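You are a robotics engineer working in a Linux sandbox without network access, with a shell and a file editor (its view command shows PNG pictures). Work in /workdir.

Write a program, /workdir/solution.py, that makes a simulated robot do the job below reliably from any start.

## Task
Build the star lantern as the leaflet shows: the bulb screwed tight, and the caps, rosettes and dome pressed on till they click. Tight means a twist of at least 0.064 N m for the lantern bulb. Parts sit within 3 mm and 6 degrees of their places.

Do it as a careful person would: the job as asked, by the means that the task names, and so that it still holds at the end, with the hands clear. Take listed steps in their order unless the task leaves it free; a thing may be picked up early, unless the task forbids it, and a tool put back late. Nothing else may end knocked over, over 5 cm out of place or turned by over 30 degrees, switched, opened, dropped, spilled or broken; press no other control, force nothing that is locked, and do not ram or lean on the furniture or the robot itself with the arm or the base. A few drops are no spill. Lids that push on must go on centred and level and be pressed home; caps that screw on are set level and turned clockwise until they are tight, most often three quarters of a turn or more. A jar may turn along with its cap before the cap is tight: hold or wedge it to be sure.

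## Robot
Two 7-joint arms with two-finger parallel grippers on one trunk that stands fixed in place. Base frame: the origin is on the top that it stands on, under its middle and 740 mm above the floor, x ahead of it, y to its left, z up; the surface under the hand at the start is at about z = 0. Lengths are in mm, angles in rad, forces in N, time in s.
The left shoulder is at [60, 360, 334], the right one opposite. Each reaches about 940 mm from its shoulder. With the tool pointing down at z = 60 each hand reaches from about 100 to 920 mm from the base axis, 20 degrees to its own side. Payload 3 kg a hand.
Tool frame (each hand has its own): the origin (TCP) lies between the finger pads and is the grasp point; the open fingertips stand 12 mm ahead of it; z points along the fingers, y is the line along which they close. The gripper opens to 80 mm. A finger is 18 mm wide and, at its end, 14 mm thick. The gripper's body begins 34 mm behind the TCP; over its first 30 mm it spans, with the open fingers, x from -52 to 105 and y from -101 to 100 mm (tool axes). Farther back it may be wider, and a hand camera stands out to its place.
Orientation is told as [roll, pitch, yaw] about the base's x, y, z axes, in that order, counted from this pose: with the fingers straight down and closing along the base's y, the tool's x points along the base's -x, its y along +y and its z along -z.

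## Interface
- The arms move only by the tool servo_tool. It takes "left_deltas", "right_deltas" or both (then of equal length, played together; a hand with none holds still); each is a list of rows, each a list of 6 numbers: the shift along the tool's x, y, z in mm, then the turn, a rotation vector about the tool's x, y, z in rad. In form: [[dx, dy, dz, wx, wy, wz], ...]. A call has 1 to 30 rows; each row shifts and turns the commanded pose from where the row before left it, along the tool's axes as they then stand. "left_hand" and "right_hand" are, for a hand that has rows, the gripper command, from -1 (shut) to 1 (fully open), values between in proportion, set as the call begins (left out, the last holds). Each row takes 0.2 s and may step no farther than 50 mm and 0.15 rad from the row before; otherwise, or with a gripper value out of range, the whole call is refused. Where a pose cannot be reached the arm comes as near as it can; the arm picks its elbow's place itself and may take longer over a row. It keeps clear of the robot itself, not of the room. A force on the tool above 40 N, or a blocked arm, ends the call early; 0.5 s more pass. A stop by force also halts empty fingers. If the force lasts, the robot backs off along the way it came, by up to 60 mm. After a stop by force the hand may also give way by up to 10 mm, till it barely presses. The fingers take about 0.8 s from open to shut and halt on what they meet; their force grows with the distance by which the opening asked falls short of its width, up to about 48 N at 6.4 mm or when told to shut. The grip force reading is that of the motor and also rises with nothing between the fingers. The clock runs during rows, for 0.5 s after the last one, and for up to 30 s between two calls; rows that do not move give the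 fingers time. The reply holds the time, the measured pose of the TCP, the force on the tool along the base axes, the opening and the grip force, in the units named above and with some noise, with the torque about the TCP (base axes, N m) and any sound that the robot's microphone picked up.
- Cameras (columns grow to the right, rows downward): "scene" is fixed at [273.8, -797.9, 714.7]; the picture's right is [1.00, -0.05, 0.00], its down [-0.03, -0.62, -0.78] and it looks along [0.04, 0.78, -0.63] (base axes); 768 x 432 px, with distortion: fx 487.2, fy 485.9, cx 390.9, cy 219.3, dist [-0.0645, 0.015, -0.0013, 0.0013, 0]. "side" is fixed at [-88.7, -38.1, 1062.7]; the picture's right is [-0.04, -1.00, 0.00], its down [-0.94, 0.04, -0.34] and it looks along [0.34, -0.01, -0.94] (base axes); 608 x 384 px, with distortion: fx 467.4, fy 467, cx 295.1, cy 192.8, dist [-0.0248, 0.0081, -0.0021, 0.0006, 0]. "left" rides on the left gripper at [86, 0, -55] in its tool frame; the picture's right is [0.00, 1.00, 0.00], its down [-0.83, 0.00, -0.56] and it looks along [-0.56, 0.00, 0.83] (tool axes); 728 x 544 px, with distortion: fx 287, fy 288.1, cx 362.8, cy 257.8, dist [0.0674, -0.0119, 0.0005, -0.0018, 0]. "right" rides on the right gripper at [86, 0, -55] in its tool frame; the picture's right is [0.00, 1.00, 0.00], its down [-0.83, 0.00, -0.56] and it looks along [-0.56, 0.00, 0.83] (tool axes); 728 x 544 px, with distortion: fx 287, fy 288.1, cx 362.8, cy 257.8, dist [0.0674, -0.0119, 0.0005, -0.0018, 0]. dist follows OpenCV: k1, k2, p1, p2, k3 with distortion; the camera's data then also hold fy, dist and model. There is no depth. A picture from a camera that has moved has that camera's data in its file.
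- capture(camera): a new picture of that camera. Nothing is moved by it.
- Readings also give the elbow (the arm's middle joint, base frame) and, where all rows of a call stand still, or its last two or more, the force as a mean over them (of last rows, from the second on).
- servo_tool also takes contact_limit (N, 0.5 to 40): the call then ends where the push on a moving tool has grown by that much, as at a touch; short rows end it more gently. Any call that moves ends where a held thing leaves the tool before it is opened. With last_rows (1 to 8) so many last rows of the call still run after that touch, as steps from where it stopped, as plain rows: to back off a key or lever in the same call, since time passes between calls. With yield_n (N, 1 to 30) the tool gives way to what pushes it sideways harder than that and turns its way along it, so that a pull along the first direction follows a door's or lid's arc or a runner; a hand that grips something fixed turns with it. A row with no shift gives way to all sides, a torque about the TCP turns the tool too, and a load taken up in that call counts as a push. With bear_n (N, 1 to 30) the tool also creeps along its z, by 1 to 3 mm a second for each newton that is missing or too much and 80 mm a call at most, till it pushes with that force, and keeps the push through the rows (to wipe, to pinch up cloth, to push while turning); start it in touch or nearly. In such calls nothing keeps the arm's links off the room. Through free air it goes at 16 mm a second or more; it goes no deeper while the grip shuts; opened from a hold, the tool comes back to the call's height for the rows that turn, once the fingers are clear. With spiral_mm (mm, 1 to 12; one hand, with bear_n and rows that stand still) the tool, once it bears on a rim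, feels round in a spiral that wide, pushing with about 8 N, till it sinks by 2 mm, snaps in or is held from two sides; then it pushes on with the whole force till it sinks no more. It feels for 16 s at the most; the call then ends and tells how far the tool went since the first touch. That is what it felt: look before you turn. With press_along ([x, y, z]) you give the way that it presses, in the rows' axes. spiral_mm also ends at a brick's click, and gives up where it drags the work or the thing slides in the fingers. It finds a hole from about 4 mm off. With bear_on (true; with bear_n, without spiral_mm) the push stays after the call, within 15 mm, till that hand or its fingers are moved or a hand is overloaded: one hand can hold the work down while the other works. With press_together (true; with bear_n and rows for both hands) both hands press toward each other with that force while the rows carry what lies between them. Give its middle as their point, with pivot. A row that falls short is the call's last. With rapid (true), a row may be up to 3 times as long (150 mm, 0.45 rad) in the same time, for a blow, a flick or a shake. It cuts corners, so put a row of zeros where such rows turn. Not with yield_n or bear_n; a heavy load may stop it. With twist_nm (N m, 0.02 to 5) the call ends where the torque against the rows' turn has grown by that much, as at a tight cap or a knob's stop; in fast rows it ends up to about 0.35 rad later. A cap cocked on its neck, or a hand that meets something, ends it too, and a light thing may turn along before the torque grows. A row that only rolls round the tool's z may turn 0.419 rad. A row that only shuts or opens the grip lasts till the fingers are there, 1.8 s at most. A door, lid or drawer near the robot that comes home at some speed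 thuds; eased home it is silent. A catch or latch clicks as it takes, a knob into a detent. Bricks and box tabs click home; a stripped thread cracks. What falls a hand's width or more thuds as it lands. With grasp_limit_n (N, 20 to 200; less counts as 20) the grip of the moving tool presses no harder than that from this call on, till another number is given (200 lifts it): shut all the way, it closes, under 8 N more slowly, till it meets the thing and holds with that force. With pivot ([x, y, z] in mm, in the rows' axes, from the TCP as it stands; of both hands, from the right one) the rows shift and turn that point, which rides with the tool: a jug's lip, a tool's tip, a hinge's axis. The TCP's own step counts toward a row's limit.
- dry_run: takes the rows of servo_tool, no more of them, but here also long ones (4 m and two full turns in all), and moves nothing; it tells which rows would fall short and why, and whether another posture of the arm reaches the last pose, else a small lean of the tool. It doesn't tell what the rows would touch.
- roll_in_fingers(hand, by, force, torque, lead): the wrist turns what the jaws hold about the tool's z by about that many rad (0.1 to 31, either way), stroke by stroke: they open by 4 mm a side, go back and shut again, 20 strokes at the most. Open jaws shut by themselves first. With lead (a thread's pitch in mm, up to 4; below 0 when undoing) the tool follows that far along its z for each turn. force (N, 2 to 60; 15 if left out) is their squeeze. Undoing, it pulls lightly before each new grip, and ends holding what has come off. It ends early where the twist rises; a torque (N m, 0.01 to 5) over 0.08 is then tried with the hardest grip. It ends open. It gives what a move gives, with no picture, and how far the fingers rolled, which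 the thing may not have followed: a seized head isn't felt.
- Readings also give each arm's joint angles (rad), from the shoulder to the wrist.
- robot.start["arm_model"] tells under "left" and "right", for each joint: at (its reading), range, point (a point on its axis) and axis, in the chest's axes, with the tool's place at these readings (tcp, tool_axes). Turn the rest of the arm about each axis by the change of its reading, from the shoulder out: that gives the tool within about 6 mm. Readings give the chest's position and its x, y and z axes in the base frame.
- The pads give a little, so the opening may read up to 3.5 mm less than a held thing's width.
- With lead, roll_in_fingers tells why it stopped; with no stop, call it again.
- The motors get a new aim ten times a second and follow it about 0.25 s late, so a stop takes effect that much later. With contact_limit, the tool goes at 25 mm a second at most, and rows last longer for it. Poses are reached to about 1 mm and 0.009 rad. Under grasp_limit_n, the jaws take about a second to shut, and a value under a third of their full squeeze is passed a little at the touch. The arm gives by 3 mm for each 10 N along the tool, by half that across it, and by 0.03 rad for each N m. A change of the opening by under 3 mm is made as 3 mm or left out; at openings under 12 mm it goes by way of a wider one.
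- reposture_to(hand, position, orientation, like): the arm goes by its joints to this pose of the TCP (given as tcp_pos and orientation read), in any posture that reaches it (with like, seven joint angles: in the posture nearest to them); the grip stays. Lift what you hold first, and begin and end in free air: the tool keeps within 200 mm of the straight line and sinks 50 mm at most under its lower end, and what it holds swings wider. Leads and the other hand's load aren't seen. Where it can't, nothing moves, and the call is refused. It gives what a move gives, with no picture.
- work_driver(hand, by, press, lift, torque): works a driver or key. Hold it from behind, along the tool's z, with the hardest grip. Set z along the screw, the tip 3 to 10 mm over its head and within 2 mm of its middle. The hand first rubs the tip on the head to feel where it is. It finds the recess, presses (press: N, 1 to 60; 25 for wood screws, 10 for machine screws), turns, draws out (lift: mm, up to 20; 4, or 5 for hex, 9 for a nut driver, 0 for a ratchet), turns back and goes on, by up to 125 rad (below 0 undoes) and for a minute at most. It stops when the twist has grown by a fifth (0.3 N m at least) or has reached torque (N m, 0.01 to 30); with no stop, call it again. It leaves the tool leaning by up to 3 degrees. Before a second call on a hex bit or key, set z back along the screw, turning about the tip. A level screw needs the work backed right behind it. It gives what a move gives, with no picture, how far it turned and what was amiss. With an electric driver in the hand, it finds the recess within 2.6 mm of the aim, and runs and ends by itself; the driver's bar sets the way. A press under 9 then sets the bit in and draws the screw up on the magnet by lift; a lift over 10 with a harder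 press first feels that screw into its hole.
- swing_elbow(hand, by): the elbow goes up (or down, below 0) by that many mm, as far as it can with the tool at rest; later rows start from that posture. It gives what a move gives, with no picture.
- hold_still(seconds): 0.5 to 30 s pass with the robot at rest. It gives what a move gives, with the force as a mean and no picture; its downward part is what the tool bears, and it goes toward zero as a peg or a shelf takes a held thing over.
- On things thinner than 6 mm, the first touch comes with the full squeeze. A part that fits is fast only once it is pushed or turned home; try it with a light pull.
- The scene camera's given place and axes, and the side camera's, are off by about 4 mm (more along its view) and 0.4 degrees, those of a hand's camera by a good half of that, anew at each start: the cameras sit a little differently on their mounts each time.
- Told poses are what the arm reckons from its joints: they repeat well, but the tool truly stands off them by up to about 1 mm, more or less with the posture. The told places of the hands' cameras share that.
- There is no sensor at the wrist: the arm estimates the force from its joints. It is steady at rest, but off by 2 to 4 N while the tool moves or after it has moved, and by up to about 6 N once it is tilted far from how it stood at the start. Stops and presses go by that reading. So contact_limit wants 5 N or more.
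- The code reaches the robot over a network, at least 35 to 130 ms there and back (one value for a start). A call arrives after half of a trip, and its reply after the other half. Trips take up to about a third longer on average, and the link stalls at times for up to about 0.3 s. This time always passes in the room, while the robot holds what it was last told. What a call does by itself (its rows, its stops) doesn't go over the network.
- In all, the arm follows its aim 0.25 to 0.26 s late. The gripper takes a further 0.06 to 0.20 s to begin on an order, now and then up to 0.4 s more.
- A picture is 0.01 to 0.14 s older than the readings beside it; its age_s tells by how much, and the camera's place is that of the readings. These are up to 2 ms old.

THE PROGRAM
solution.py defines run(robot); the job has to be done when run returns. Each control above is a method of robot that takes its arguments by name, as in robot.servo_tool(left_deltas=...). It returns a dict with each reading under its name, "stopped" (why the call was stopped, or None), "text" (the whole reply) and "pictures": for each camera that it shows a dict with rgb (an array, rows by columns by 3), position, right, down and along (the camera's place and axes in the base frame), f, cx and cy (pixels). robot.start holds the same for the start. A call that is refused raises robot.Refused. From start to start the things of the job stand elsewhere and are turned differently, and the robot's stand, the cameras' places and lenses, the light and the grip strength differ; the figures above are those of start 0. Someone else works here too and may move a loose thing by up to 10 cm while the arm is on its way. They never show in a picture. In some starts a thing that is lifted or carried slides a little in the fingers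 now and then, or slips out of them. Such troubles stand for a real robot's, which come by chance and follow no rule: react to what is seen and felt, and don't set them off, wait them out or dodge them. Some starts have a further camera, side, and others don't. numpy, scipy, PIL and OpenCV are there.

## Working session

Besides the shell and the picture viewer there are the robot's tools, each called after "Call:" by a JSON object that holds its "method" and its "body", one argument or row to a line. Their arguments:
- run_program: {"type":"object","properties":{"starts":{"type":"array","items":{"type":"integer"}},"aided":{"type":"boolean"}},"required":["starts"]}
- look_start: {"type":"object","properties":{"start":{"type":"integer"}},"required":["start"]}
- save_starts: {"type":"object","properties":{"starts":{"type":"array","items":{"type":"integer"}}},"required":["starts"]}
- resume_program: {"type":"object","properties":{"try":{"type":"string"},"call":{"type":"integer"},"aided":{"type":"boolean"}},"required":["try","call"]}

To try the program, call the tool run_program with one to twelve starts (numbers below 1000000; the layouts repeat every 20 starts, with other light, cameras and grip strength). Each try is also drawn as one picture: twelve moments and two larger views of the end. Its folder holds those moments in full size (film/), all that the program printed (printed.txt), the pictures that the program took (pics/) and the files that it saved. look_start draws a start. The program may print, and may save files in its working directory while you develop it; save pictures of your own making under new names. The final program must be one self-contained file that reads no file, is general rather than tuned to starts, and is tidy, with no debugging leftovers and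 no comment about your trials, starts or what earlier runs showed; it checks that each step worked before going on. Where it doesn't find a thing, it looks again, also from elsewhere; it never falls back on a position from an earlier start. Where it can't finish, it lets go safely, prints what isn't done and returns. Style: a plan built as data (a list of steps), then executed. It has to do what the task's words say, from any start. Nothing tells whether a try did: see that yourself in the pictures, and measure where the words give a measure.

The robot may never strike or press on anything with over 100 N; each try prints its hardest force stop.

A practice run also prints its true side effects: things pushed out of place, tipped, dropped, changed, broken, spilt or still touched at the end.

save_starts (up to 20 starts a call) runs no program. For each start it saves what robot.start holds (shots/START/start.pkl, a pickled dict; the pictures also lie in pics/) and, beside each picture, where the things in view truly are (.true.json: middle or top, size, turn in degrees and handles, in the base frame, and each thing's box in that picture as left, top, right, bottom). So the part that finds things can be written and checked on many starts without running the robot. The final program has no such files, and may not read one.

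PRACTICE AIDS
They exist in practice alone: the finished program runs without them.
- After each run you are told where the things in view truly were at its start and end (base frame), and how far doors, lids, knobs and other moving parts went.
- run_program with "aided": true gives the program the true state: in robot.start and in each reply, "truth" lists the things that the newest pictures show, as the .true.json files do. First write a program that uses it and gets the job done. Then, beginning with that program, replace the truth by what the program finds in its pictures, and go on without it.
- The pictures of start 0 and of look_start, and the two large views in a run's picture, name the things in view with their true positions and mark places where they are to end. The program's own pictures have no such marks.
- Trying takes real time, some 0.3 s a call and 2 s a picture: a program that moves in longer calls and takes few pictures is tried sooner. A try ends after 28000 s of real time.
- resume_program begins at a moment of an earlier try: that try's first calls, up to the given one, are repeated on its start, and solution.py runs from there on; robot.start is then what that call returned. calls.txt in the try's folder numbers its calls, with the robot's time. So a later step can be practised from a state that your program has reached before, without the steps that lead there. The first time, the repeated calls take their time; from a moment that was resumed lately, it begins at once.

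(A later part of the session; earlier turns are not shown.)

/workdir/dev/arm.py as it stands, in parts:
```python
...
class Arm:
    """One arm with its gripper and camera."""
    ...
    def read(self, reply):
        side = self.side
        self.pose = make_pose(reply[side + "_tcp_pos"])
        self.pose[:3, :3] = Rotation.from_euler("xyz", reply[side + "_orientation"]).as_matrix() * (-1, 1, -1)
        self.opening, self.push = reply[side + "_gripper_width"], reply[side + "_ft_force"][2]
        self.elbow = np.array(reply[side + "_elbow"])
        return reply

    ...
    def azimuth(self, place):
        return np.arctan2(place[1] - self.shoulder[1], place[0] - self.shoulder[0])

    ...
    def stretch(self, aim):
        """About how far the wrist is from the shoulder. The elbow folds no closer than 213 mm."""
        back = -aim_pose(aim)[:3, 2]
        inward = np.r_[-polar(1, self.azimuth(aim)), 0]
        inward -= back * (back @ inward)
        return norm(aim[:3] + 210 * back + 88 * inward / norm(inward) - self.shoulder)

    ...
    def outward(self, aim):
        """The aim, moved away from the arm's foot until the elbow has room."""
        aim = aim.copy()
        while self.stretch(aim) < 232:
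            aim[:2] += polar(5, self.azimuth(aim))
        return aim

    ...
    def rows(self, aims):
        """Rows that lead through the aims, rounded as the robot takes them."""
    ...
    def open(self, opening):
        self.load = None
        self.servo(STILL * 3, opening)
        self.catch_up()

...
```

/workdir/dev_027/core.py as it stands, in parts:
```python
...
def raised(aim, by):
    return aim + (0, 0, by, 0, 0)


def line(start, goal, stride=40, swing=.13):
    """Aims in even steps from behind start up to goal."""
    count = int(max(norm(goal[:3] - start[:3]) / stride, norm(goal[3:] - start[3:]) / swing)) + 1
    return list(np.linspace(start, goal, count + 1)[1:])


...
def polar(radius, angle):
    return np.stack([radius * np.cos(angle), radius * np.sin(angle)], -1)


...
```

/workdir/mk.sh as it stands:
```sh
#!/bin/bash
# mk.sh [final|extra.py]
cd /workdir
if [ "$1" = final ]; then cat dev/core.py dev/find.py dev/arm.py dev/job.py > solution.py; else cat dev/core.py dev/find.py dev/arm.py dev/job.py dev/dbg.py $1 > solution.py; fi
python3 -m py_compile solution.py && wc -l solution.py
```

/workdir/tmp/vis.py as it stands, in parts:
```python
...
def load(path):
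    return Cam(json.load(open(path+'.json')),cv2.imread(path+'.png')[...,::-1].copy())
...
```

Call:
{"method": "run_program", "body": {
  "starts": [200,201,202,203,204,205,206,207,208,209,210,211]
}}

```text
start 200: the program ran to its end; ended at 861 s after 560 calls; force stops 0; side effects: none; picture: runs/030_start200/film.png
truly, at the start (base frame, mm): lantern frame middle [285.0, 33.0, 22.0], turned -80.0 degrees; red star point middle [368.0, 286.0, 14.0], turned -76.0 degrees; yellow star point middle [186.0, 384.0, 14.0], turned -94.0 degrees; blue star point middle [359.0, 391.0, 14.0], turned -81.0 degrees; orange star point middle [204.0, 275.0, 14.0], turned -72.0 degrees; purple star point middle [272.0, 390.0, 14.0], turned -91.0 degrees; brass cap middle [235.0, -185.0, 13.0], turned -90.0 degrees; brass cap middle [185.0, -220.0, 13.0], turned -90.0 degrees; brass cap middle [232.0, -260.0, 13.0], turned -90.0 degrees; brass cap middle [185.0, -300.0, 13.0], turned -90.0 degrees; brass cap middle [235.0, -335.0, 13.0], turned -90.0 degrees; green rosette middle [370.0, -188.0, 14.0], turned -90.0 degrees; green rosette middle [372.0, -258.0, 14.0], turned -73.0 degrees; green rosette middle [300.0, -190.0, 14.0], turned -56.0 degrees; green rosette middle [298.0, -260.0, 14.0], turned -39.0 degrees; green rosette middle [300.0, -330.0, 14.0], turned -22.0 degrees
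truly, at the end (base frame, mm): lantern frame middle [288.0, 31.0, 22.0], turned -80.0 degrees; red star point middle [351.0, 42.0, 24.0], turned 10.0 degrees; yellow star point middle [290.0, 101.0, 24.0], turned 82.0 degrees; blue star point middle [214.0, 61.0, 24.0], turned 154.0 degrees; orange star point middle [229.0, -24.0, 24.0], turned -134.0 degrees; purple star point middle [314.0, -34.0, 24.0], turned -62.0 degrees; brass cap middle [336.0, 39.0, 43.0], turned -72.0 degrees; brass cap middle [227.0, 55.0, 43.0], turned -67.0 degrees; brass cap middle [287.0, 87.0, 43.0], turned -53.0 degrees; brass cap middle [306.0, -22.0, 43.0], turned -59.0 degrees; brass cap middle [239.0, -13.0, 43.0], turned -40.0 degrees; green rosette middle [339.0, 91.0, 24.0], turned 100.0 degrees; green rosette middle [239.0, 105.0, 24.0], turned -44.0 degrees; green rosette middle [194.0, 14.0, 24.0], turned -8.0 degrees; green rosette middle [267.0, -56.0, 24.0], turned -81.0 degrees; green rosette middle [356.0, -9.0, 24.0], turned 28.0 degrees
The lantern is built.

start 201: the program ran to its end; ended at 997 s after 846 calls; force stops 0; side effects: none; picture: runs/030_start201/film.png
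truly, at the start (base frame, mm): lantern frame middle [331.0, -36.0, 22.0], turned -89.0 degrees; red star point middle [403.0, 227.0, 14.0], turned -91.0 degrees; yellow star point middle [253.0, 369.0, 14.0], turned -109.0 degrees; blue star point middle [422.0, 330.0, 14.0], turned -96.0 degrees; orange star point middle [242.0, 260.0, 14.0], turned -87.0 degrees; purple star point middle [337.0, 352.0, 14.0], turned -106.0 degrees; brass cap middle [277.0, -254.0, 13.0], turned -85.0 degrees; brass cap middle [230.0, -294.0, 13.0], turned -85.0 degrees; brass cap middle [281.0, -329.0, 13.0], turned -85.0 degrees; brass cap middle [238.0, -373.0, 13.0], turned -85.0 degrees; brass cap middle [291.0, -404.0, 13.0], turned -85.0 degrees; green rosette middle [411.0, -245.0, 14.0], turned -85.0 degrees; green rosette middle [420.0, -314.0, 14.0], turned -68.0 degrees; green rosette middle [342.0, -253.0, 14.0], turned -51.0 degrees; green rosette middle [346.0, -323.0, 14.0], turned -34.0 degrees; green rosette middle [355.0, -393.0, 14.0], turned -17.0 degrees
truly, at the end (base frame, mm): lantern frame middle [331.0, -36.0, 22.0], turned -89.0 degrees; red star point middle [396.0, -34.0, 24.0], turned 1.0 degrees; yellow star point middle [344.0, 34.0, 24.0], turned 73.0 degrees; blue star point middle [263.0, 6.0, 24.0], turned 145.0 degrees; orange star point middle [265.0, -80.0, 24.0], turned -143.0 degrees; purple star point middle [347.0, -105.0, 24.0], turned -71.0 degrees; brass cap middle [380.0, -35.0, 43.0], turned -71.0 degrees; brass cap middle [276.0, -71.0, 43.0], turned -43.0 degrees; brass cap middle [275.0, -3.0, 43.0], turned -44.0 degrees; brass cap middle [341.0, -91.0, 43.0], turned -37.0 degrees; brass cap middle [339.0, 19.0, 43.0],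 turned -26.0 degrees; green rosette middle [391.0, 16.0, 24.0], turned -89.0 degrees; green rosette middle [294.0, 45.0, 24.0], turned -53.0 degrees; green rosette middle [236.0, -38.0, 24.0], turned -16.0 degrees; green rosette middle [393.0, -85.0, 24.0], turned 19.0 degrees; green rosette middle [298.0, -118.0, 24.0], turned -17.0 degrees
purple point: the purple point isn't where it was
orange point: there is no room to put the dome down
The lantern is built.

start 202: the program ran to its end; ended at 912 s after 539 calls; force stops 0; side effects: none; picture: runs/030_start202/film.png
truly, at the start (base frame, mm): lantern frame middle [341.0, 32.0, 22.0], turned -99.0 degrees; red star point middle [389.0, 271.0, 14.0], turned -82.0 degrees; yellow star point middle [219.0, 388.0, 14.0], turned -100.0 degrees; blue star point middle [392.0, 376.0, 14.0], turned -87.0 degrees; orange star point middle [225.0, 278.0, 14.0], turned -78.0 degrees; purple star point middle [305.0, 385.0, 14.0], turned -97.0 degrees; brass cap middle [253.0, -185.0, 13.0], turned -86.0 degrees; brass cap middle [205.0, -223.0, 13.0], turned -86.0 degrees; brass cap middle [255.0, -260.0, 13.0], turned -86.0 degrees; brass cap middle [210.0, -303.0, 13.0], turned -86.0 degrees; brass cap middle [262.0, -335.0, 13.0], turned -86.0 degrees; green rosette middle [388.0, -180.0, 14.0], turned -86.0 degrees; green rosette middle [394.0, -249.0, 14.0], turned -69.0 degrees; green rosette middle [318.0, -186.0, 14.0], turned -52.0 degrees; green rosette middle [320.0, -256.0, 14.0], turned -35.0 degrees; green rosette middle [327.0, -326.0, 14.0], turned -18.0 degrees
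truly, at the end (base frame, mm): lantern frame middle [340.0, 32.0, 22.0], turned -99.0 degrees; red star point middle [403.0, 22.0, 24.0], turned -9.0 degrees; yellow star point middle [365.0, 98.0, 24.0], turned 64.0 degrees; blue star point middle [281.0, 85.0, 24.0], turned 136.0 degrees; orange star point middle [267.0, 1.0, 24.0], turned -152.0 degrees; purple star point middle [343.0, -39.0, 24.0], turned -81.0 degrees; brass cap middle [389.0, 24.0, 43.0], turned -88.0 degrees; brass cap middle [280.0, 8.0, 43.0], turned -65.0 degrees; brass cap middle [358.0, 85.0, 43.0], turned -61.0 degrees; brass cap middle [340.0, -24.0, 43.0], turned -9.0 degrees; brass cap middle [291.0, 75.0, 43.0], turned -3.0 degrees; green rosette middle [408.0, 72.0, 24.0], turned -27.0 degrees; green rosette middle [319.0, 119.0, 24.0], turned -64.0 degrees; green rosette middle [247.0, 48.0, 24.0], turned -27.0 degrees; green rosette middle [292.0, -43.0, 24.0], turned -100.0 degrees; green rosette middle [392.0, -27.0, 24.0], turned -28.0 degrees
The lantern is built.

start 203: the program ran to its end; ended at 831 s after 514 calls; force stops 0; side effects: none; picture: runs/030_start203/film.png
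truly, at the start (base frame, mm): lantern frame middle [311.0, -2.0, 22.0], turned -95.0 degrees; red star point middle [382.0, 236.0, 14.0], turned -89.0 degrees; yellow star point middle [226.0, 371.0, 14.0], turned -107.0 degrees; blue star point middle [397.0, 340.0, 14.0], turned -94.0 degrees; orange star point middle [220.0, 261.0, 14.0], turned -85.0 degrees; purple star point middle [311.0, 358.0, 14.0], turned -104.0 degrees; brass cap middle [241.0, -252.0, 13.0], turned -74.0 degrees; brass cap middle [202.0, -299.0, 13.0], turned -74.0 degrees; brass cap middle [258.0, -325.0, 13.0], turned -74.0 degrees; brass cap middle [223.0, -376.0, 13.0], turned -74.0 degrees; brass cap middle [281.0, -397.0, 13.0], turned -74.0 degrees; green rosette middle [371.0, -219.0, 14.0], turned -74.0 degrees; green rosette middle [392.0, -286.0, 14.0], turned -57.0 degrees; green rosette middle [305.0, -240.0, 14.0], turned -40.0 degrees; green rosette middle [321.0, -308.0, 14.0], turned -23.0 degrees; green rosette middle [342.0, -375.0, 14.0], turned -6.0 degrees
truly, at the end (base frame, mm): lantern frame middle [313.0, -3.0, 22.0], turned -95.0 degrees; red star point middle [377.0, -9.0, 24.0], turned -4.0 degrees; yellow star point middle [332.0, 65.0, 24.0], turned 67.0 degrees; blue star point middle [250.0, 45.0, 24.0], turned 139.0 degrees; orange star point middle [242.0, -41.0, 24.0], turned -149.0 degrees; purple star point middle [322.0, -73.0, 24.0], turned -76.0 degrees; brass cap middle [327.0, 51.0, 43.0], turned -56.0 degrees; brass cap middle [318.0, -59.0, 43.0], turned -136.0 degrees; brass cap middle [260.0, 35.0, 43.0], turned -13.0 degrees; brass cap middle [255.0, -33.0, 43.0], turned -42.0 degrees; brass cap middle [362.0, -7.0, 43.0], turned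 -24.0 degrees; green rosette middle [378.0, 42.0, 24.0], turned -22.0 degrees; green rosette middle [284.0, 81.0, 24.0], turned -59.0 degrees; green rosette middle [271.0, -82.0, 24.0], turned -130.0 degrees; green rosette middle [370.0, -58.0, 24.0], turned 13.0 degrees; green rosette middle [219.0, 5.0, 24.0], turned 122.0 degrees
The lantern is built.

start 204: the program ran to its end; ended at 1081 s after 641 calls; force stops 1, the hardest at 40 N; side effects: none; picture: runs/030_start204/film.png
truly, at the start (base frame, mm): lantern frame middle [293.0, -8.0, 22.0], turned -175.0 degrees; red star point middle [404.0, 254.0, 14.0], turned -84.0 degrees; yellow star point middle [238.0, 376.0, 14.0], turned -102.0 degrees; blue star point middle [411.0, 359.0, 14.0], turned -89.0 degrees; orange star point middle [241.0, 266.0, 14.0], turned -80.0 degrees; purple star point middle [324.0, 370.0, 14.0], turned -99.0 degrees; brass cap middle [285.0, -235.0, 13.0], turned -90.0 degrees; brass cap middle [235.0, -270.0, 13.0], turned -90.0 degrees; brass cap middle [282.0, -310.0, 13.0], turned -90.0 degrees; brass cap middle [235.0, -350.0, 13.0], turned -90.0 degrees; brass cap middle [285.0, -385.0, 13.0], turned -90.0 degrees; green rosette middle [420.0, -238.0, 14.0], turned -90.0 degrees; green rosette middle [422.0, -308.0, 14.0], turned -73.0 degrees; green rosette middle [350.0, -240.0, 14.0], turned -56.0 degrees; green rosette middle [348.0, -310.0, 14.0], turned -39.0 degrees; green rosette middle [350.0, -380.0, 14.0], turned -22.0 degrees
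truly, at the end (base frame, mm): lantern frame middle [292.0, -10.0, 22.0], turned -175.0 degrees; red star point middle [297.0, -74.0, 24.0], turned -85.0 degrees; yellow star point middle [361.0, -18.0, 24.0], turned -13.0 degrees; blue star point middle [329.0, 60.0, 24.0], turned 60.0 degrees; orange star point middle [244.0, 53.0, 24.0], turned 131.0 degrees; purple star point middle [224.0, -30.0, 24.0], turned -157.0 degrees; brass cap middle [296.0, -60.0, 43.0], turned -48.0 degrees; brass cap middle [253.0, 42.0, 43.0], turned -62.0 degrees; brass cap middle [347.0, -15.0, 43.0], turned -46.0 degrees; brass cap middle [237.0, -24.0, 43.0], turned -78.0 degrees; brass cap middle [321.0, 48.0, 43.0], turned -17.0 degrees; green rosette middle [347.0, -67.0, 24.0], turned -103.0 degrees; green rosette middle [370.0, 31.0, 24.0], turned 41.0 degrees; green rosette middle [284.0, 84.0, 24.0], turned -103.0 degrees; green rosette middle [207.0, 18.0, 24.0], turned 34.0 degrees; green rosette middle [246.0, -75.0, 24.0], turned 5.0 degrees
red point: the red point left the fingers
red point: the red point isn't where it was
The lantern is built.

start 205: the program ran to its end; ended at 1016 s after 588 calls; force stops 1, the hardest at 40 N; side effects: none; picture: runs/030_start205/film.png
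truly, at the start (base frame, mm): lantern frame middle [310.0, -4.0, 22.0], turned -89.0 degrees; red star point middle [384.0, 241.0, 14.0], turned -93.0 degrees; yellow star point middle [239.0, 387.0, 14.0], turned -111.0 degrees; blue star point middle [407.0, 343.0, 14.0], turned -98.0 degrees; orange star point middle [225.0, 278.0, 14.0], turned -89.0 degrees; purple star point middle [323.0, 368.0, 14.0], turned -108.0 degrees; brass cap middle [256.0, -208.0, 13.0], turned -89.0 degrees; brass cap middle [206.0, -244.0, 13.0], turned -89.0 degrees; brass cap middle [254.0, -283.0, 13.0], turned -89.0 degrees; brass cap middle [208.0, -324.0, 13.0], turned -89.0 degrees; brass cap middle [258.0, -358.0, 13.0], turned -89.0 degrees; green rosette middle [391.0, -209.0, 14.0], turned -89.0 degrees; green rosette middle [394.0, -279.0, 14.0], turned -72.0 degrees; green rosette middle [321.0, -212.0, 14.0], turned -55.0 degrees; green rosette middle [320.0, -282.0, 14.0], turned -38.0 degrees; green rosette middle [323.0, -352.0, 14.0], turned -21.0 degrees
truly, at the end (base frame, mm): lantern frame middle [310.0, -6.0, 22.0], turned -89.0 degrees; red star point middle [373.0, -6.0, 24.0], turned 1.0 degrees; yellow star point middle [322.0, 62.0, 24.0], turned 73.0 degrees; blue star point middle [242.0, 35.0, 24.0], turned 145.0 degrees; orange star point middle [244.0, -50.0, 24.0], turned -142.0 degrees; purple star point middle [325.0, -75.0, 24.0], turned -71.0 degrees; brass cap middle [359.0, -6.0, 43.0], turned -76.0 degrees; brass cap middle [255.0, -41.0, 43.0], turned -80.0 degrees; brass cap middle [318.0, 49.0, 43.0], turned -53.0 degrees; brass cap middle [320.0, -61.0, 43.0], turned -61.0 degrees; brass cap middle [254.0, 27.0, 43.0], turned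 -21.0 degrees; green rosette middle [370.0, 45.0, 24.0], turned -17.0 degrees; green rosette middle [273.0, 75.0, 24.0], turned -54.0 degrees; green rosette middle [215.0, -8.0, 24.0], turned -17.0 degrees; green rosette middle [276.0, -89.0, 24.0], turned -91.0 degrees; green rosette middle [372.0, -56.0, 24.0], turned -17.0 degrees
dome: the dome left the fingers
The lantern is built.

start 206: the program ran to its end; ended at 867 s after 546 calls; force stops 1, the hardest at 40 N; side effects: none; picture: runs/030_start206/film.png
truly, at the start (base frame, mm): lantern frame middle [307.0, -35.0, 22.0], turned -85.0 degrees; red star point middle [395.0, 244.0, 14.0], turned -86.0 degrees; yellow star point middle [232.0, 371.0, 14.0], turned -104.0 degrees; blue star point middle [404.0, 349.0, 14.0], turned -91.0 degrees; orange star point middle [231.0, 261.0, 14.0], turned -82.0 degrees; purple star point middle [317.0, 362.0, 14.0], turned -101.0 degrees; brass cap middle [275.0, -239.0, 13.0], turned -90.0 degrees; brass cap middle [225.0, -274.0, 13.0], turned -90.0 degrees; brass cap middle [273.0, -314.0, 13.0], turned -90.0 degrees; brass cap middle [226.0, -354.0, 13.0], turned -90.0 degrees; brass cap middle [276.0, -389.0, 13.0], turned -90.0 degrees; green rosette middle [410.0, -241.0, 14.0], turned -90.0 degrees; green rosette middle [413.0, -311.0, 14.0], turned -73.0 degrees; green rosette middle [340.0, -243.0, 14.0], turned -56.0 degrees; green rosette middle [339.0, -313.0, 14.0], turned -39.0 degrees; green rosette middle [341.0, -383.0, 14.0], turned -22.0 degrees
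truly, at the end (base frame, mm): lantern frame middle [307.0, -37.0, 22.0], turned -86.0 degrees; red star point middle [370.0, -32.0, 24.0], turned 4.0 degrees; yellow star point middle [315.0, 32.0, 24.0], turned 76.0 degrees; blue star point middle [236.0, 0.0, 24.0], turned 148.0 degrees; orange star point middle [243.0, -85.0, 24.0], turned -140.0 degrees; purple star point middle [325.0, -104.0, 24.0], turned -67.0 degrees; brass cap middle [356.0, -33.0, 43.0], turned -90.0 degrees; brass cap middle [254.0, -75.0, 43.0], turned -45.0 degrees; brass cap middle [312.0, 19.0, 43.0], turned -45.0 degrees; brass cap middle [320.0, -91.0, 43.0], turned -73.0 degrees; brass cap middle [249.0, -7.0, 43.0], turned -24.0 degrees; green rosette middle [364.0, 18.0, 24.0], turned -85.0 degrees; green rosette middle [266.0, 42.0, 24.0], turned -50.0 degrees; green rosette middle [212.0, -44.0, 24.0], turned -13.0 degrees; green rosette middle [371.0, -83.0, 24.0], turned 23.0 degrees; green rosette middle [278.0, -121.0, 24.0], turned 22.0 degrees
The lantern is built.

start 207: the program ran to its end; ended at 890 s after 541 calls; force stops 0; side effects: none; picture: runs/030_start207/film.png
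truly, at the start (base frame, mm): lantern frame middle [316.0, -27.0, 22.0], turned -92.0 degrees; red star point middle [412.0, 254.0, 14.0], turned -78.0 degrees; yellow star point middle [233.0, 357.0, 14.0], turned -96.0 degrees; blue star point middle [407.0, 358.0, 14.0], turned -83.0 degrees; orange star point middle [248.0, 248.0, 14.0], turned -74.0 degrees; purple star point middle [319.0, 360.0, 14.0], turned -93.0 degrees; brass cap middle [274.0, -224.0, 13.0], turned -92.0 degrees; brass cap middle [223.0, -257.0, 13.0], turned -92.0 degrees; brass cap middle [268.0, -299.0, 13.0], turned -92.0 degrees; brass cap middle [220.0, -337.0, 13.0], turned -92.0 degrees; brass cap middle [268.0, -374.0, 13.0], turned -92.0 degrees; green rosette middle [409.0, -232.0, 14.0], turned -92.0 degrees; green rosette middle [408.0, -302.0, 14.0], turned -75.0 degrees; green rosette middle [339.0, -232.0, 14.0], turned -58.0 degrees; green rosette middle [334.0, -302.0, 14.0], turned -41.0 degrees; green rosette middle [334.0, -372.0, 14.0], turned -24.0 degrees
truly, at the end (base frame, mm): lantern frame middle [317.0, -29.0, 22.0], turned -92.0 degrees; red star point middle [382.0, -31.0, 24.0], turned -1.0 degrees; yellow star point middle [334.0, 40.0, 24.0], turned 70.0 degrees; blue star point middle [251.0, 16.0, 24.0], turned 143.0 degrees; orange star point middle [248.0, -69.0, 24.0], turned -146.0 degrees; purple star point middle [329.0, -98.0, 24.0], turned -74.0 degrees; brass cap middle [366.0, -30.0, 43.0], turned -71.0 degrees; brass cap middle [260.0, -61.0, 43.0], turned -67.0 degrees; brass cap middle [328.0, 26.0, 43.0], turned -53.0 degrees; brass cap middle [324.0, -84.0, 43.0], turned -98.0 degrees; brass cap middle [263.0, 7.0, 43.0], turned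 -28.0 degrees; green rosette middle [380.0, 20.0, 24.0], turned -20.0 degrees; green rosette middle [285.0, 54.0, 24.0], turned -56.0 degrees; green rosette middle [222.0, -25.0, 24.0], turned -19.0 degrees; green rosette middle [279.0, -109.0, 24.0], turned -56.0 degrees; green rosette middle [376.0, -81.0, 24.0], turned -21.0 degrees
yellow point: the yellow point left the fingers
The lantern is built.

start 208: the program ran to its end; ended at 823 s after 514 calls; force stops 0; side effects: none; picture: runs/030_start208/film.png
truly, at the start (base frame, mm): lantern frame middle [278.0, 141.0, 22.0], turned -97.0 degrees; red star point middle [383.0, 377.0, 14.0], turned -81.0 degrees; yellow star point middle [211.0, 490.0, 14.0], turned -99.0 degrees; blue star point middle [384.0, 481.0, 14.0], turned -86.0 degrees; orange star point middle [219.0, 380.0, 14.0], turned -77.0 degrees; purple star point middle [297.0, 488.0, 14.0], turned -96.0 degrees; brass cap middle [202.0, -89.0, 13.0], turned -83.0 degrees; brass cap middle [157.0, -129.0, 13.0], turned -83.0 degrees; brass cap middle [208.0, -163.0, 13.0], turned -83.0 degrees; brass cap middle [166.0, -209.0, 13.0], turned -83.0 degrees; brass cap middle [220.0, -238.0, 13.0], turned -83.0 degrees; green rosette middle [337.0, -76.0, 14.0], turned -83.0 degrees; green rosette middle [347.0, -145.0, 14.0], turned -66.0 degrees; green rosette middle [267.0, -86.0, 14.0], turned -49.0 degrees; green rosette middle [274.0, -156.0, 14.0], turned -32.0 degrees; green rosette middle [284.0, -225.0, 14.0], turned -15.0 degrees
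truly, at the end (base frame, mm): lantern frame middle [277.0, 141.0, 22.0], turned -96.0 degrees; red star point middle [341.0, 134.0, 24.0], turned -7.0 degrees; yellow star point middle [298.0, 208.0, 24.0], turned 65.0 degrees; blue star point middle [214.0, 191.0, 24.0], turned 137.0 degrees; orange star point middle [205.0, 106.0, 24.0], turned -150.0 degrees; purple star point middle [283.0, 70.0, 24.0], turned -78.0 degrees; brass cap middle [326.0, 136.0, 43.0], turned -92.0 degrees; brass cap middle [292.0, 195.0, 43.0], turned -86.0 degrees; brass cap middle [226.0, 181.0, 43.0], turned -70.0 degrees; brass cap middle [280.0, 85.0, 43.0], turned -65.0 degrees; brass cap middle [218.0, 113.0, 43.0], turned -78.0 degrees; green rosette middle [343.0, 184.0, 24.0], turned -24.0 degrees; green rosette middle [251.0, 226.0, 24.0], turned -96.0 degrees; green rosette middle [183.0, 152.0, 24.0], turned -24.0 degrees; green rosette middle [233.0, 64.0, 24.0], turned 84.0 degrees; green rosette middle [332.0, 84.0, 24.0], turned -25.0 degrees
The lantern is built.

start 209: the program ran to its end; ended at 819 s after 515 calls; force stops 0; side effects: none; picture: runs/030_start209/film.png
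truly, at the start (base frame, mm): lantern frame middle [305.0, -17.0, 22.0], turned -82.0 degrees; red star point middle [414.0, 223.0, 14.0], turned -88.0 degrees; yellow star point middle [257.0, 356.0, 14.0], turned -106.0 degrees; blue star point middle [428.0, 327.0, 14.0], turned -93.0 degrees; orange star point middle [252.0, 246.0, 14.0], turned -84.0 degrees; purple star point middle [342.0, 344.0, 14.0], turned -103.0 degrees; brass cap middle [271.0, -231.0, 13.0], turned -92.0 degrees; brass cap middle [220.0, -264.0, 13.0], turned -92.0 degrees; brass cap middle [265.0, -306.0, 13.0], turned -92.0 degrees; brass cap middle [217.0, -344.0, 13.0], turned -92.0 degrees; brass cap middle [265.0, -381.0, 13.0], turned -92.0 degrees; green rosette middle [406.0, -240.0, 14.0], turned -92.0 degrees; green rosette middle [405.0, -310.0, 14.0], turned -75.0 degrees; green rosette middle [336.0, -239.0, 14.0], turned -58.0 degrees; green rosette middle [331.0, -309.0, 14.0], turned -41.0 degrees; green rosette middle [330.0, -379.0, 14.0], turned -24.0 degrees
truly, at the end (base frame, mm): lantern frame middle [303.0, -15.0, 22.0], turned -82.0 degrees; red star point middle [366.0, -6.0, 24.0], turned 8.0 degrees; yellow star point middle [308.0, 56.0, 24.0], turned 80.0 degrees; blue star point middle [230.0, 18.0, 24.0], turned 152.0 degrees; orange star point middle [242.0, -67.0, 24.0], turned -136.0 degrees; purple star point middle [326.0, -82.0, 24.0], turned -64.0 degrees; brass cap middle [352.0, -8.0, 43.0], turned -75.0 degrees; brass cap middle [253.0, -56.0, 43.0], turned -73.0 degrees; brass cap middle [305.0, 41.0, 43.0], turned -44.0 degrees; brass cap middle [320.0, -68.0, 43.0], turned -93.0 degrees; brass cap middle [244.0, 11.0, 43.0], turned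 -26.0 degrees; green rosette middle [357.0, 43.0, 24.0], turned -82.0 degrees; green rosette middle [257.0, 61.0, 24.0], turned -47.0 degrees; green rosette middle [209.0, -28.0, 24.0], turned -10.0 degrees; green rosette middle [279.0, -101.0, 24.0], turned -46.0 degrees; green rosette middle [370.0, -57.0, 24.0], turned -11.0 degrees
The lantern is built.

start 210: the program ran to its end; ended at 842 s after 528 calls; force stops 0; side effects: none; picture: runs/030_start210/film.png
truly, at the start (base frame, mm): lantern frame middle [321.0, -27.0, 22.0], turned -83.0 degrees; red star point middle [384.0, 205.0, 14.0], turned -98.0 degrees; yellow star point middle [252.0, 363.0, 14.0], turned -116.0 degrees; blue star point middle [415.0, 305.0, 14.0], turned -103.0 degrees; orange star point middle [228.0, 255.0, 14.0], turned -94.0 degrees; purple star point middle [334.0, 336.0, 14.0], turned -113.0 degrees; brass cap middle [272.0, -240.0, 13.0], turned -89.0 degrees; brass cap middle [223.0, -277.0, 13.0], turned -89.0 degrees; brass cap middle [271.0, -315.0, 13.0], turned -89.0 degrees; brass cap middle [225.0, -356.0, 13.0], turned -89.0 degrees; brass cap middle [276.0, -390.0, 13.0], turned -89.0 degrees; green rosette middle [407.0, -240.0, 14.0], turned -89.0 degrees; green rosette middle [411.0, -310.0, 14.0], turned -72.0 degrees; green rosette middle [337.0, -244.0, 14.0], turned -55.0 degrees; green rosette middle [337.0, -314.0, 14.0], turned -38.0 degrees; green rosette middle [340.0, -384.0, 14.0], turned -21.0 degrees
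truly, at the end (base frame, mm): lantern frame middle [322.0, -29.0, 22.0], turned -83.0 degrees; red star point middle [386.0, -22.0, 24.0], turned 7.0 degrees; yellow star point middle [328.0, 40.0, 24.0], turned 79.0 degrees; blue star point middle [251.0, 5.0, 24.0], turned 150.0 degrees; orange star point middle [261.0, -80.0, 24.0], turned -138.0 degrees; purple star point middle [344.0, -96.0, 24.0], turned -65.0 degrees; brass cap middle [371.0, -24.0, 43.0], turned -69.0 degrees; brass cap middle [271.0, -70.0, 43.0], turned -55.0 degrees; brass cap middle [263.0, -2.0, 43.0], turned -41.0 degrees; brass cap middle [338.0, -83.0, 43.0], turned -60.0 degrees; brass cap middle [325.0, 26.0, 43.0], turned -21.0 degrees; green rosette middle [377.0, 28.0, 24.0], turned -11.0 degrees; green rosette middle [278.0, 48.0, 24.0], turned -50.0 degrees; green rosette middle [228.0, -40.0, 24.0], turned -11.0 degrees; green rosette middle [388.0, -73.0, 24.0], turned 24.0 degrees; green rosette middle [296.0, -115.0, 24.0], turned 25.0 degrees
cap 5: the cap left the fingers
The lantern is built.

start 211: the program ran to its end; ended at 941 s after 583 calls; force stops 1, the hardest at 40 N; side effects: none; picture: runs/030_start211/film.png
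truly, at the start (base frame, mm): lantern frame middle [335.0, -20.0, 22.0], turned -90.0 degrees; red star point middle [391.0, 248.0, 14.0], turned -77.0 degrees; yellow star point middle [210.0, 348.0, 14.0], turned -95.0 degrees; blue star point middle [384.0, 352.0, 14.0], turned -82.0 degrees; orange star point middle [227.0, 239.0, 14.0], turned -73.0 degrees; purple star point middle [296.0, 352.0, 14.0], turned -92.0 degrees; brass cap middle [240.0, -254.0, 13.0], turned -80.0 degrees; brass cap middle [197.0, -297.0, 13.0], turned -80.0 degrees; brass cap middle [250.0, -328.0, 13.0], turned -80.0 degrees; brass cap middle [211.0, -376.0, 13.0], turned -80.0 degrees; brass cap middle [266.0, -401.0, 13.0], turned -80.0 degrees; green rosette middle [374.0, -233.0, 14.0], turned -80.0 degrees; green rosette middle [388.0, -302.0, 14.0], turned -63.0 degrees; green rosette middle [305.0, -247.0, 14.0], turned -46.0 degrees; green rosette middle [315.0, -316.0, 14.0], turned -29.0 degrees; green rosette middle [330.0, -385.0, 14.0], turned -12.0 degrees
truly, at the end (base frame, mm): lantern frame middle [336.0, -21.0, 22.0], turned -90.0 degrees; red star point middle [400.0, -21.0, 24.0], turned 0.0 degrees; yellow star point middle [351.0, 49.0, 24.0], turned 72.0 degrees; blue star point middle [269.0, 23.0, 24.0], turned 144.0 degrees; orange star point middle [269.0, -63.0, 24.0], turned -143.0 degrees; purple star point middle [350.0, -89.0, 24.0], turned -72.0 degrees; brass cap middle [345.0, 34.0, 43.0], turned -61.0 degrees; brass cap middle [345.0, -76.0, 43.0], turned -59.0 degrees; brass cap middle [280.0, 14.0, 43.0], turned -38.0 degrees; brass cap middle [280.0, -54.0, 43.0], turned -78.0 degrees; brass cap middle [385.0, -21.0, 43.0], turned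 -22.0 degrees; green rosette middle [397.0, 30.0, 24.0], turned -18.0 degrees; green rosette middle [301.0, 61.0, 24.0], turned -54.0 degrees; green rosette middle [300.0, -102.0, 24.0], turned -126.0 degrees; green rosette middle [397.0, -71.0, 24.0], turned 18.0 degrees; green rosette middle [241.0, -20.0, 24.0], turned 126.0 degrees
purple point: the purple point isn't where it was
yellow point: the yellow point left the fingers
The lantern is built.
```

```bash
cd /workdir; cat > tmp/ends.py <<'P'
import sys,glob,os,cv2,numpy as np
ims=[]
for d in sorted(glob.glob('/workdir/runs/'+sys.argv[1]+'_start*')):
    P=sorted(glob.glob(d+'/pics/*.png'),key=lambda f:int(os.path.basename(f).split('_')[0]))
    im=cv2.imread(P[-1])[70:390,204:524].copy(); cv2.putText(im,d.split('start')[-1],(5,20),0,.7,(0,0,255),2); ims.append(im)
while len(ims)%4: ims.append(ims[0]*0)
cv2.imwrite('/workdir/tmp/v.png',np.vstack([np.hstack(ims[k:k+4]) for k in range(0,len(ims),4)]))
P
python3 tmp/ends.py 030; grep -H "left the fingers" runs/0{18,19,20,23,24,25,26,27,28,30}_start*/printed.txt | sed 's|runs/||;s|/printed.txt||' | cut -c1-100; ls -d runs/0{18,19,20,23,24,25,26,27,28,30}_start* | wc -l
```

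```text
018_start16:orange point: the dome left the fingers
019_start19:setback the dome left the fingers
019_start4:setback the rosette left the fingers
020_start25:dome: the dome left the fingers
020_start31:yellow point: the yellow point left the fingers
026_start128:cap 3: the cap left the fingers
026_start128:dome: the dome left the fingers
027_start140:rosette 3: the rosette left the fingers
028_start147:cap 1: the cap left the fingers
030_start204:red point: the red point left the fingers
030_start205:dome: the dome left the fingers
030_start207:yellow point: the yellow point left the fingers
030_start210:cap 5: the cap left the fingers
030_start211:yellow point: the yellow point left the fingers
82
```

View /workdir/tmp/v.png

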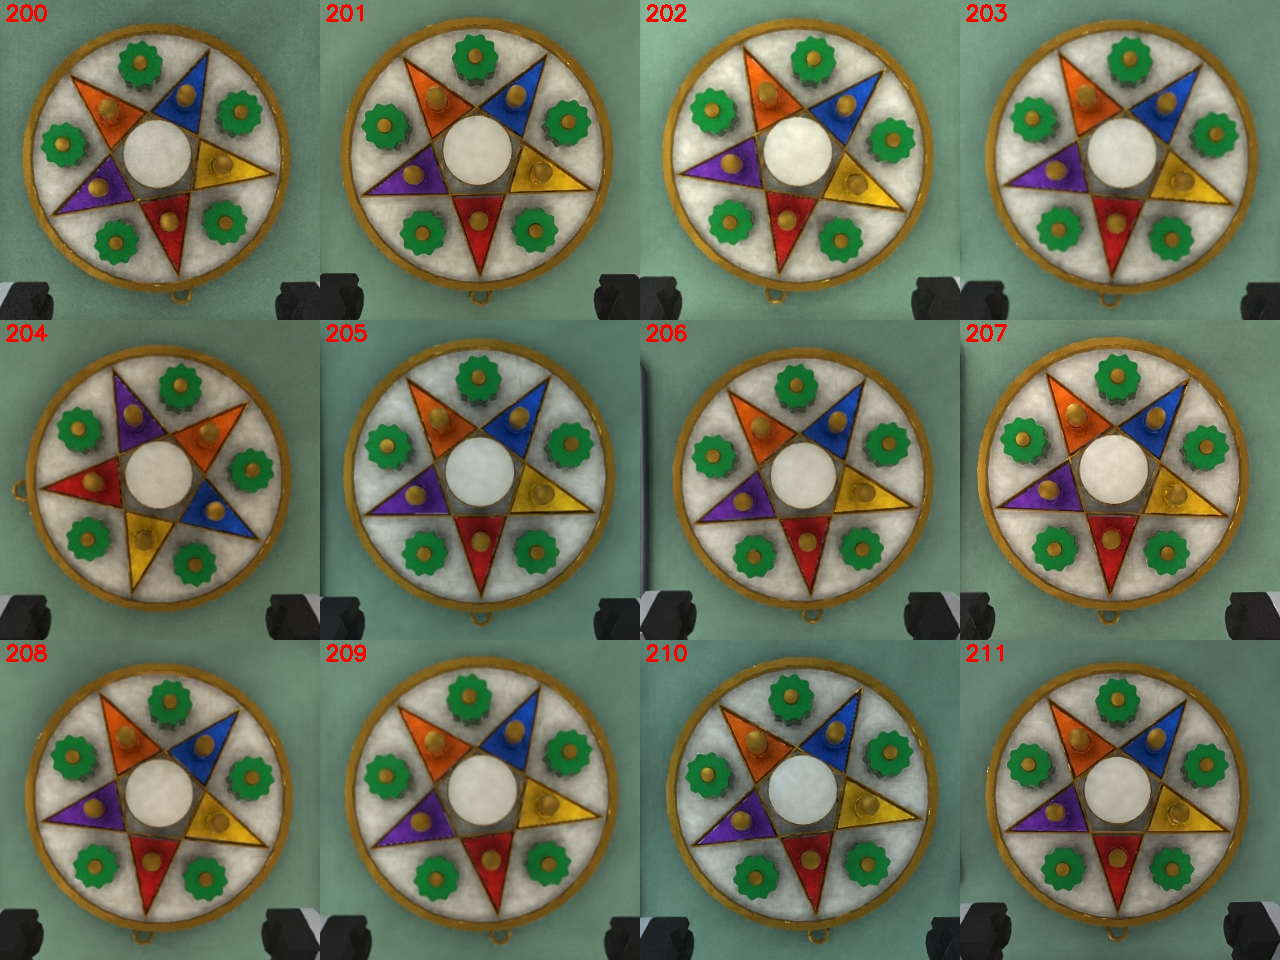

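```bash
cd /workdir; awk '{k=$4; if (k==p) n++; else {if (p!="" && n>6) print first, t, p, n; n=1; first=$1; t=$2} p=k}' runs/030_start201/calls.txt; sed -n '150,200p' runs/030_start201/calls.txt | awk '{printf "%s:%s:%s ", $1,$2,substr($4,1,3)}'; echo; ls runs/030_start201/pics | grep png | tr '\n' ' ' | cut -c1-900
```

```text
53 170.9 servo_tool 7
180 378.0 dry_run 267
558 593.0 servo_tool 8
585 629.1 servo_tool 8
612 665.7 servo_tool 9
640 702.4 servo_tool 8
667 738.3 servo_tool 23
734 831.2 servo_tool 7
806 934.9 servo_tool 8
833 977.4 servo_tool 12
150:333.1:cap 151:334.2:ser 152:336.7:ser 153:339.1:ser 154:340.4:ser 155:340.6:dry 156:343.8:ser 157:344.9:ser 158:346.1:ser 159:346.3:cap 160:347.4:ser 161:352.5:ser 162:352.6:cap 163:354.6:ser 164:355.9:ser 165:356.9:ser 166:360.6:ser 167:361.9:swi 168:362.1:cap 169:362.9:dry 170:363.1:dry 171:365.6:ser 172:365.7:cap 173:368.0:ser 174:369.0:ser 175:369.1:cap 176:370.6:ser 177:373.9:ser 178:376.3:ser 179:377.8:ser 180:378.0:dry 181:378.1:dry 182:378.3:dry 183:378.4:dry 184:378.6:dry 185:378.7:dry 186:378.8:dry 187:379.0:dry 188:379.1:dry 189:379.3:dry 190:379.4:dry 191:379.6:dry 192:379.7:dry 193:379.9:dry 194:380.0:dry 195:380.2:dry 196:380.3:dry 197:380.5:dry 198:380.6:dry 199:380.8:dry 200:380.9:dry 
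000_left.png 000_right.png 000_scene.png 000_side.png 006_right.png 007_right.png 011_left.png 012_left.png 016_right.png 019_right.png 023_right.png 026_right.png 030_right.png 033_right.png 037_right.png 041_right.png 051_right.png 055_right.png 065_right.png 074_left.png 078_left.png 081_left.png 084_left.png 088_left.png 090_left.png 095_left.png 098_left.png 107_left.png 111_left.png 115_left.png 119_left.png 123_left.png 132_left.png 135_left.png 140_left.png 144_left.png 147_left.png 154_left.png 157_left.png 161_left.png 164_left.png 167_left.png 172_left.png 175_left.png 185_left.png 188_left.png 195_left.png 199_left.png 202_left.png 481_left.png 491_left.png 493_left.png 496_left.png 498_left.png 500_left.png 503_left.png 505_left.png 509_left.png 512_left.png 521_left.png 524_left.png 530_left.png 533_left.png 536_left.png 549_left.png 553_left.png 556_left.png 565_left.png 5
```

```bash
cd /workdir; sed -n '444,475p' runs/030_start201/calls.txt | awk '{printf "%s:%s:%s ", $1,$2,substr($4,1,3)}'; python3 - <<'P'
import cv2,numpy as np,json
ims=[]
for n in (195,199,202,481,491,493):
    f=f'/workdir/runs/030_start201/pics/{n}_left'
    j=json.load(open(f+'.json')); print(n,np.round(j['position']),np.round(j['along'],2))
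    im=cv2.resize(cv2.imread(f+'.png'),None,fx=.66,fy=.66,interpolation=cv2.INTER_AREA); cv2.putText(im,str(n),(5,20),0,.7,(0,0,255),2); ims.append(im)
cv2.imwrite('/workdir/tmp/v.png',np.vstack([np.hstack(ims[:3]),np.hstack(ims[3:])]))
P
```

```text
444:418.6:dry 445:418.7:dry 446:418.9:dry 447:419.7:ser 448:420.9:ser 449:423.4:ser 450:424.8:swi 451:424.9:cap 452:425.7:dry 453:428.1:ser 454:430.9:ser 455:434.0:ser 456:435.5:ser 457:437.1:ser 458:437.3:dry 459:439.2:ser 460:440.9:swi 461:441.0:cap 462:444.1:ser 463:444.3:cap 464:447.1:ser 465:447.2:cap 466:451.1:ser 467:451.2:cap 468:453.9:ser 469:454.0:cap 470:457.2:ser 471:458.5:swi 472:458.6:cap 473:461.5:ser 474:461.6:cap 475:462.4:dry 195 [379. 279. 394.] [ 0.  0. -1.]
199 [298. 256. 177.] [ 0.32 -0.2  -0.93]
202 [256. 283. 151.] [ 0.32 -0.2  -0.93]
481 [380. 282. 393.] [ 0.   -0.01 -1.  ]
491 [560. 412. 263.] [-0. -0. -1.]
493 [380. 280. 392.] [-0.  0. -1.]
```

View /workdir/tmp/v.png

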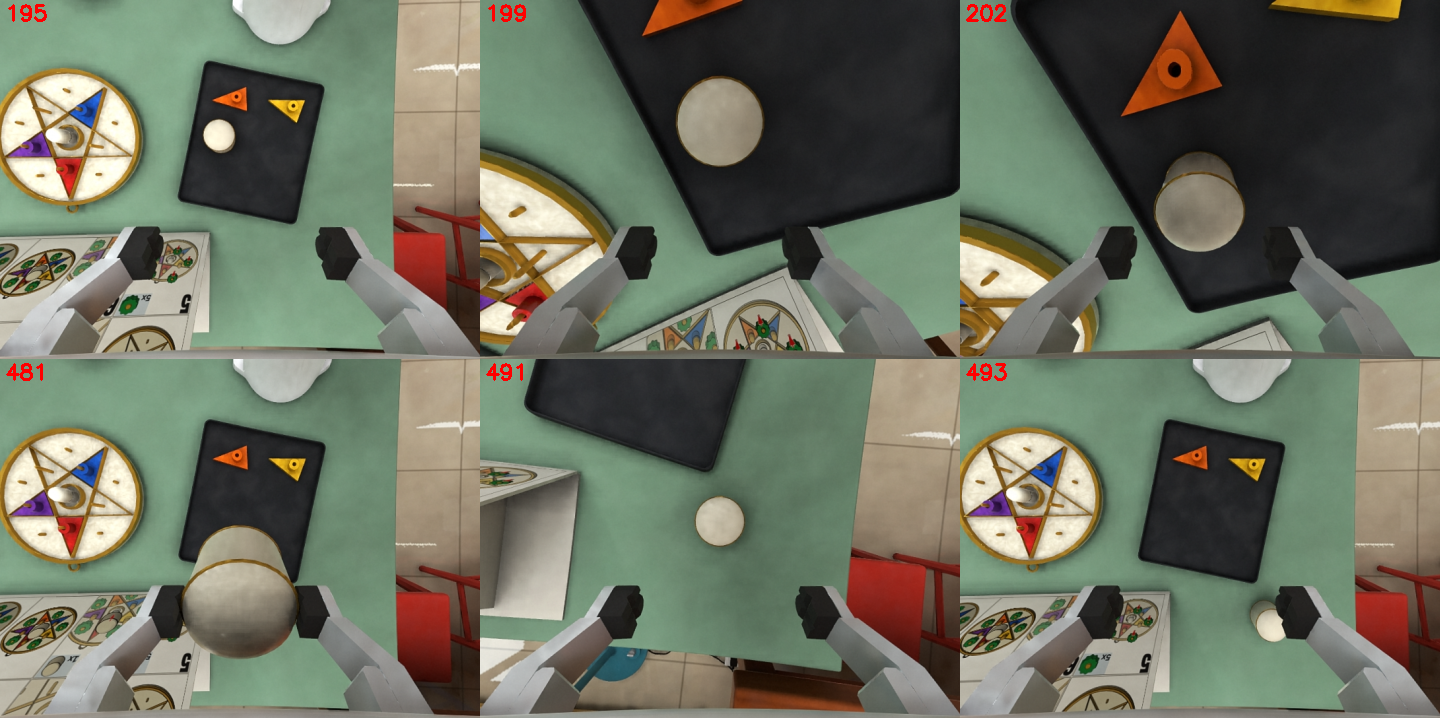

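```bash
cd /workdir; cat > dev/x11.py <<'P'


def run(robot):
    if 'arm_model' not in robot.start:
        robot.start['arm_model'] = {'left': dict(point=[[60, 360, 0]] * 2, range=[[-3.65, 2.08]] * 7)}
    arm = Arm(robot, 'left')
    print(arm.aim, robot.start['left_elbow'], robot.start['left_joint angles'], arm.stretch(arm.aim))
    def dry(name, aims):
        print(name, aims[-1], robot.dry_run(left_deltas=arm.rows(aims))['text'][:330])
    a = arm.aim
    up = arm.outward(raised(a, 25))
    dry('up', [up])
    goal = np.array([560, 412, up[2], .1, a[4]])
    dry('across', [up] + [arm.outward(x) for x in line(up, goal)])
    dry('radial', line(a, a + np.r_[polar(150, arm.azimuth(a)), 20, 0, 0]))
    r = arm.read(robot.swing_elbow(hand='left', by=100)); print(r['left_elbow'], r['left_joint angles'])
    dry('across', [up] + [arm.outward(x) for x in line(up, goal)])
P
./mk.sh dev/x11.py
```

```text
1569 solution.py
```

Call:
{"method": "resume_program", "body": {
  "try": "030_start201",
  "call": 179
}}

```text
start 201: the program ran to its end; ended at 379 s after 5 calls; force stops 0; side effects: parol dome is still touched; picture: runs/031_start201/film.png
truly, at the start (base frame, mm): lantern frame middle [331.0, -36.0, 22.0], turned -89.0 degrees; red star point middle [403.0, 227.0, 14.0], turned -91.0 degrees; yellow star point middle [253.0, 369.0, 14.0], turned -109.0 degrees; blue star point middle [422.0, 330.0, 14.0], turned -96.0 degrees; orange star point middle [242.0, 260.0, 14.0], turned -87.0 degrees; purple star point middle [337.0, 352.0, 14.0], turned -106.0 degrees; brass cap middle [277.0, -254.0, 13.0], turned -85.0 degrees; brass cap middle [230.0, -294.0, 13.0], turned -85.0 degrees; brass cap middle [281.0, -329.0, 13.0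], turned -85.0 degrees; brass cap middle [238.0, -373.0, 13.0], turned -85.0 degrees; brass cap middle [291.0, -404.0, 13.0], turned -85.0 degrees; green rosette middle [411.0, -245.0, 14.0], turned -85.0 degrees; green rosette middle [420.0, -314.0, 14.0], turned -68.0 degrees; green rosette middle [342.0, -253.0, 14.0], turned -51.0 degrees; green rosette middle [346.0, -323.0, 14.0], turned -34.0 degrees; green rosette middle [355.0, -393.0, 14.0], turned -17.0 degrees
truly, at the end (base frame, mm): lantern frame middle [330.0, -37.0, 22.0], turned -89.0 degrees; red star point middle [395.0, -35.0, 24.0], turned 2.0 degrees; yellow star point middle [253.0, 369.0, 14.0], turned -109.0 degrees; blue star point middle [263.0, 5.0, 24.0], turned 145.0 degrees; orange star point middle [242.0, 260.0, 14.0], turned -87.0 degrees; purple star point middle [347.0, -106.0, 24.0], turned -71.0 degrees; brass cap middle [277.0, -254.0, 13.0], turned -85.0 degrees; brass cap middle [230.0, -294.0, 13.0], turned -85.0 degrees; brass cap middle [281.0, -329.0, 13.0], turned -85.0 degrees; brass cap middle [238.0, -373.0, 13.0], turned -85.0 degrees; brass cap middle [291.0, -404.0, 13.0], turned -85.0 degrees; green rosette middle [411.0, -245.0, 14.0], turned -85.0 degrees; green rosette middle [420.0, -314.0, 14.0], turned -68.0 degrees; green rosette middle [342.0, -253.0, 14.0], turned -51.0 degrees; green rosette middle [346.0, -323.0, 14.0], turned -34.0 degrees; green rosette middle [355.0, -393.0, 14.0], turned -17.0 degrees
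[317.3  244.4   78.3   -0.56   0.21] [186.0, 653.8, 399.0] [1.717, -1.332, -1.698, 2.817, -1.459, 1.45, 0.799] 241.82255704982
up [317.3  244.4  103.3   -0.56   0.21] left hand would fall short: row 1 (row 1: the arm would meet the robot's body; short by 23.0 mm and 0.0 rad; another posture of the arm reaches the last pose)
across [560.   412.   103.3    0.1    0.21] left hand would fall short: row 1 (row 1: the arm would meet the robot's body; short by 23.0 mm and 0.0 rad; another posture of the arm reaches the last pose)
radial [454.13 182.93  98.3   -0.56   0.21] every row is in reach
[186.0, 654.0, 397.9] [1.719, -1.332, -1.698, 2.817, -1.459, 1.45, 0.798]
across [560.   412.   103.3    0.1    0.21] left hand would fall short: row 1 (row 1: the arm would meet the robot's body; short by 23.0 mm and 0.0 rad; another posture of the arm reaches the last pose)
```

```bash
cd /workdir; cat > tmp/elb.py <<'P'
import re,sys,glob,numpy as np
for d in sorted(glob.glob('/workdir/runs/'+sys.argv[1]+'*')):
    rows=[]
    for l in open(d+'/log.txt'):
        m=re.match(r'\. #(\d+) [\d.]+ (\w) \[([^\]]*)\].* E\[([^\]]*)\] J\[([^\]]*)\]',l)
        if m: rows.append((int(m[1]),m[2],np.array(m[3].split(),float),np.array(m[4].split(),float),np.array(m[5].split(),float)))
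    low=[r for r in rows if r[3][2]<500]
    print(d[-8:],len(rows),len(low),[(r[0],r[1]) for r in low[::8]][:12])
P
python3 tmp/elb.py 028
```

```text
start130 350 0 []
start140 350 2 [(240, 'l')]
start143 357 10 [(367, 'r'), (399, 'r')]
start147 395 0 []
start150 340 0 []
start151 390 9 [(351, 'r'), (398, 'r')]
```

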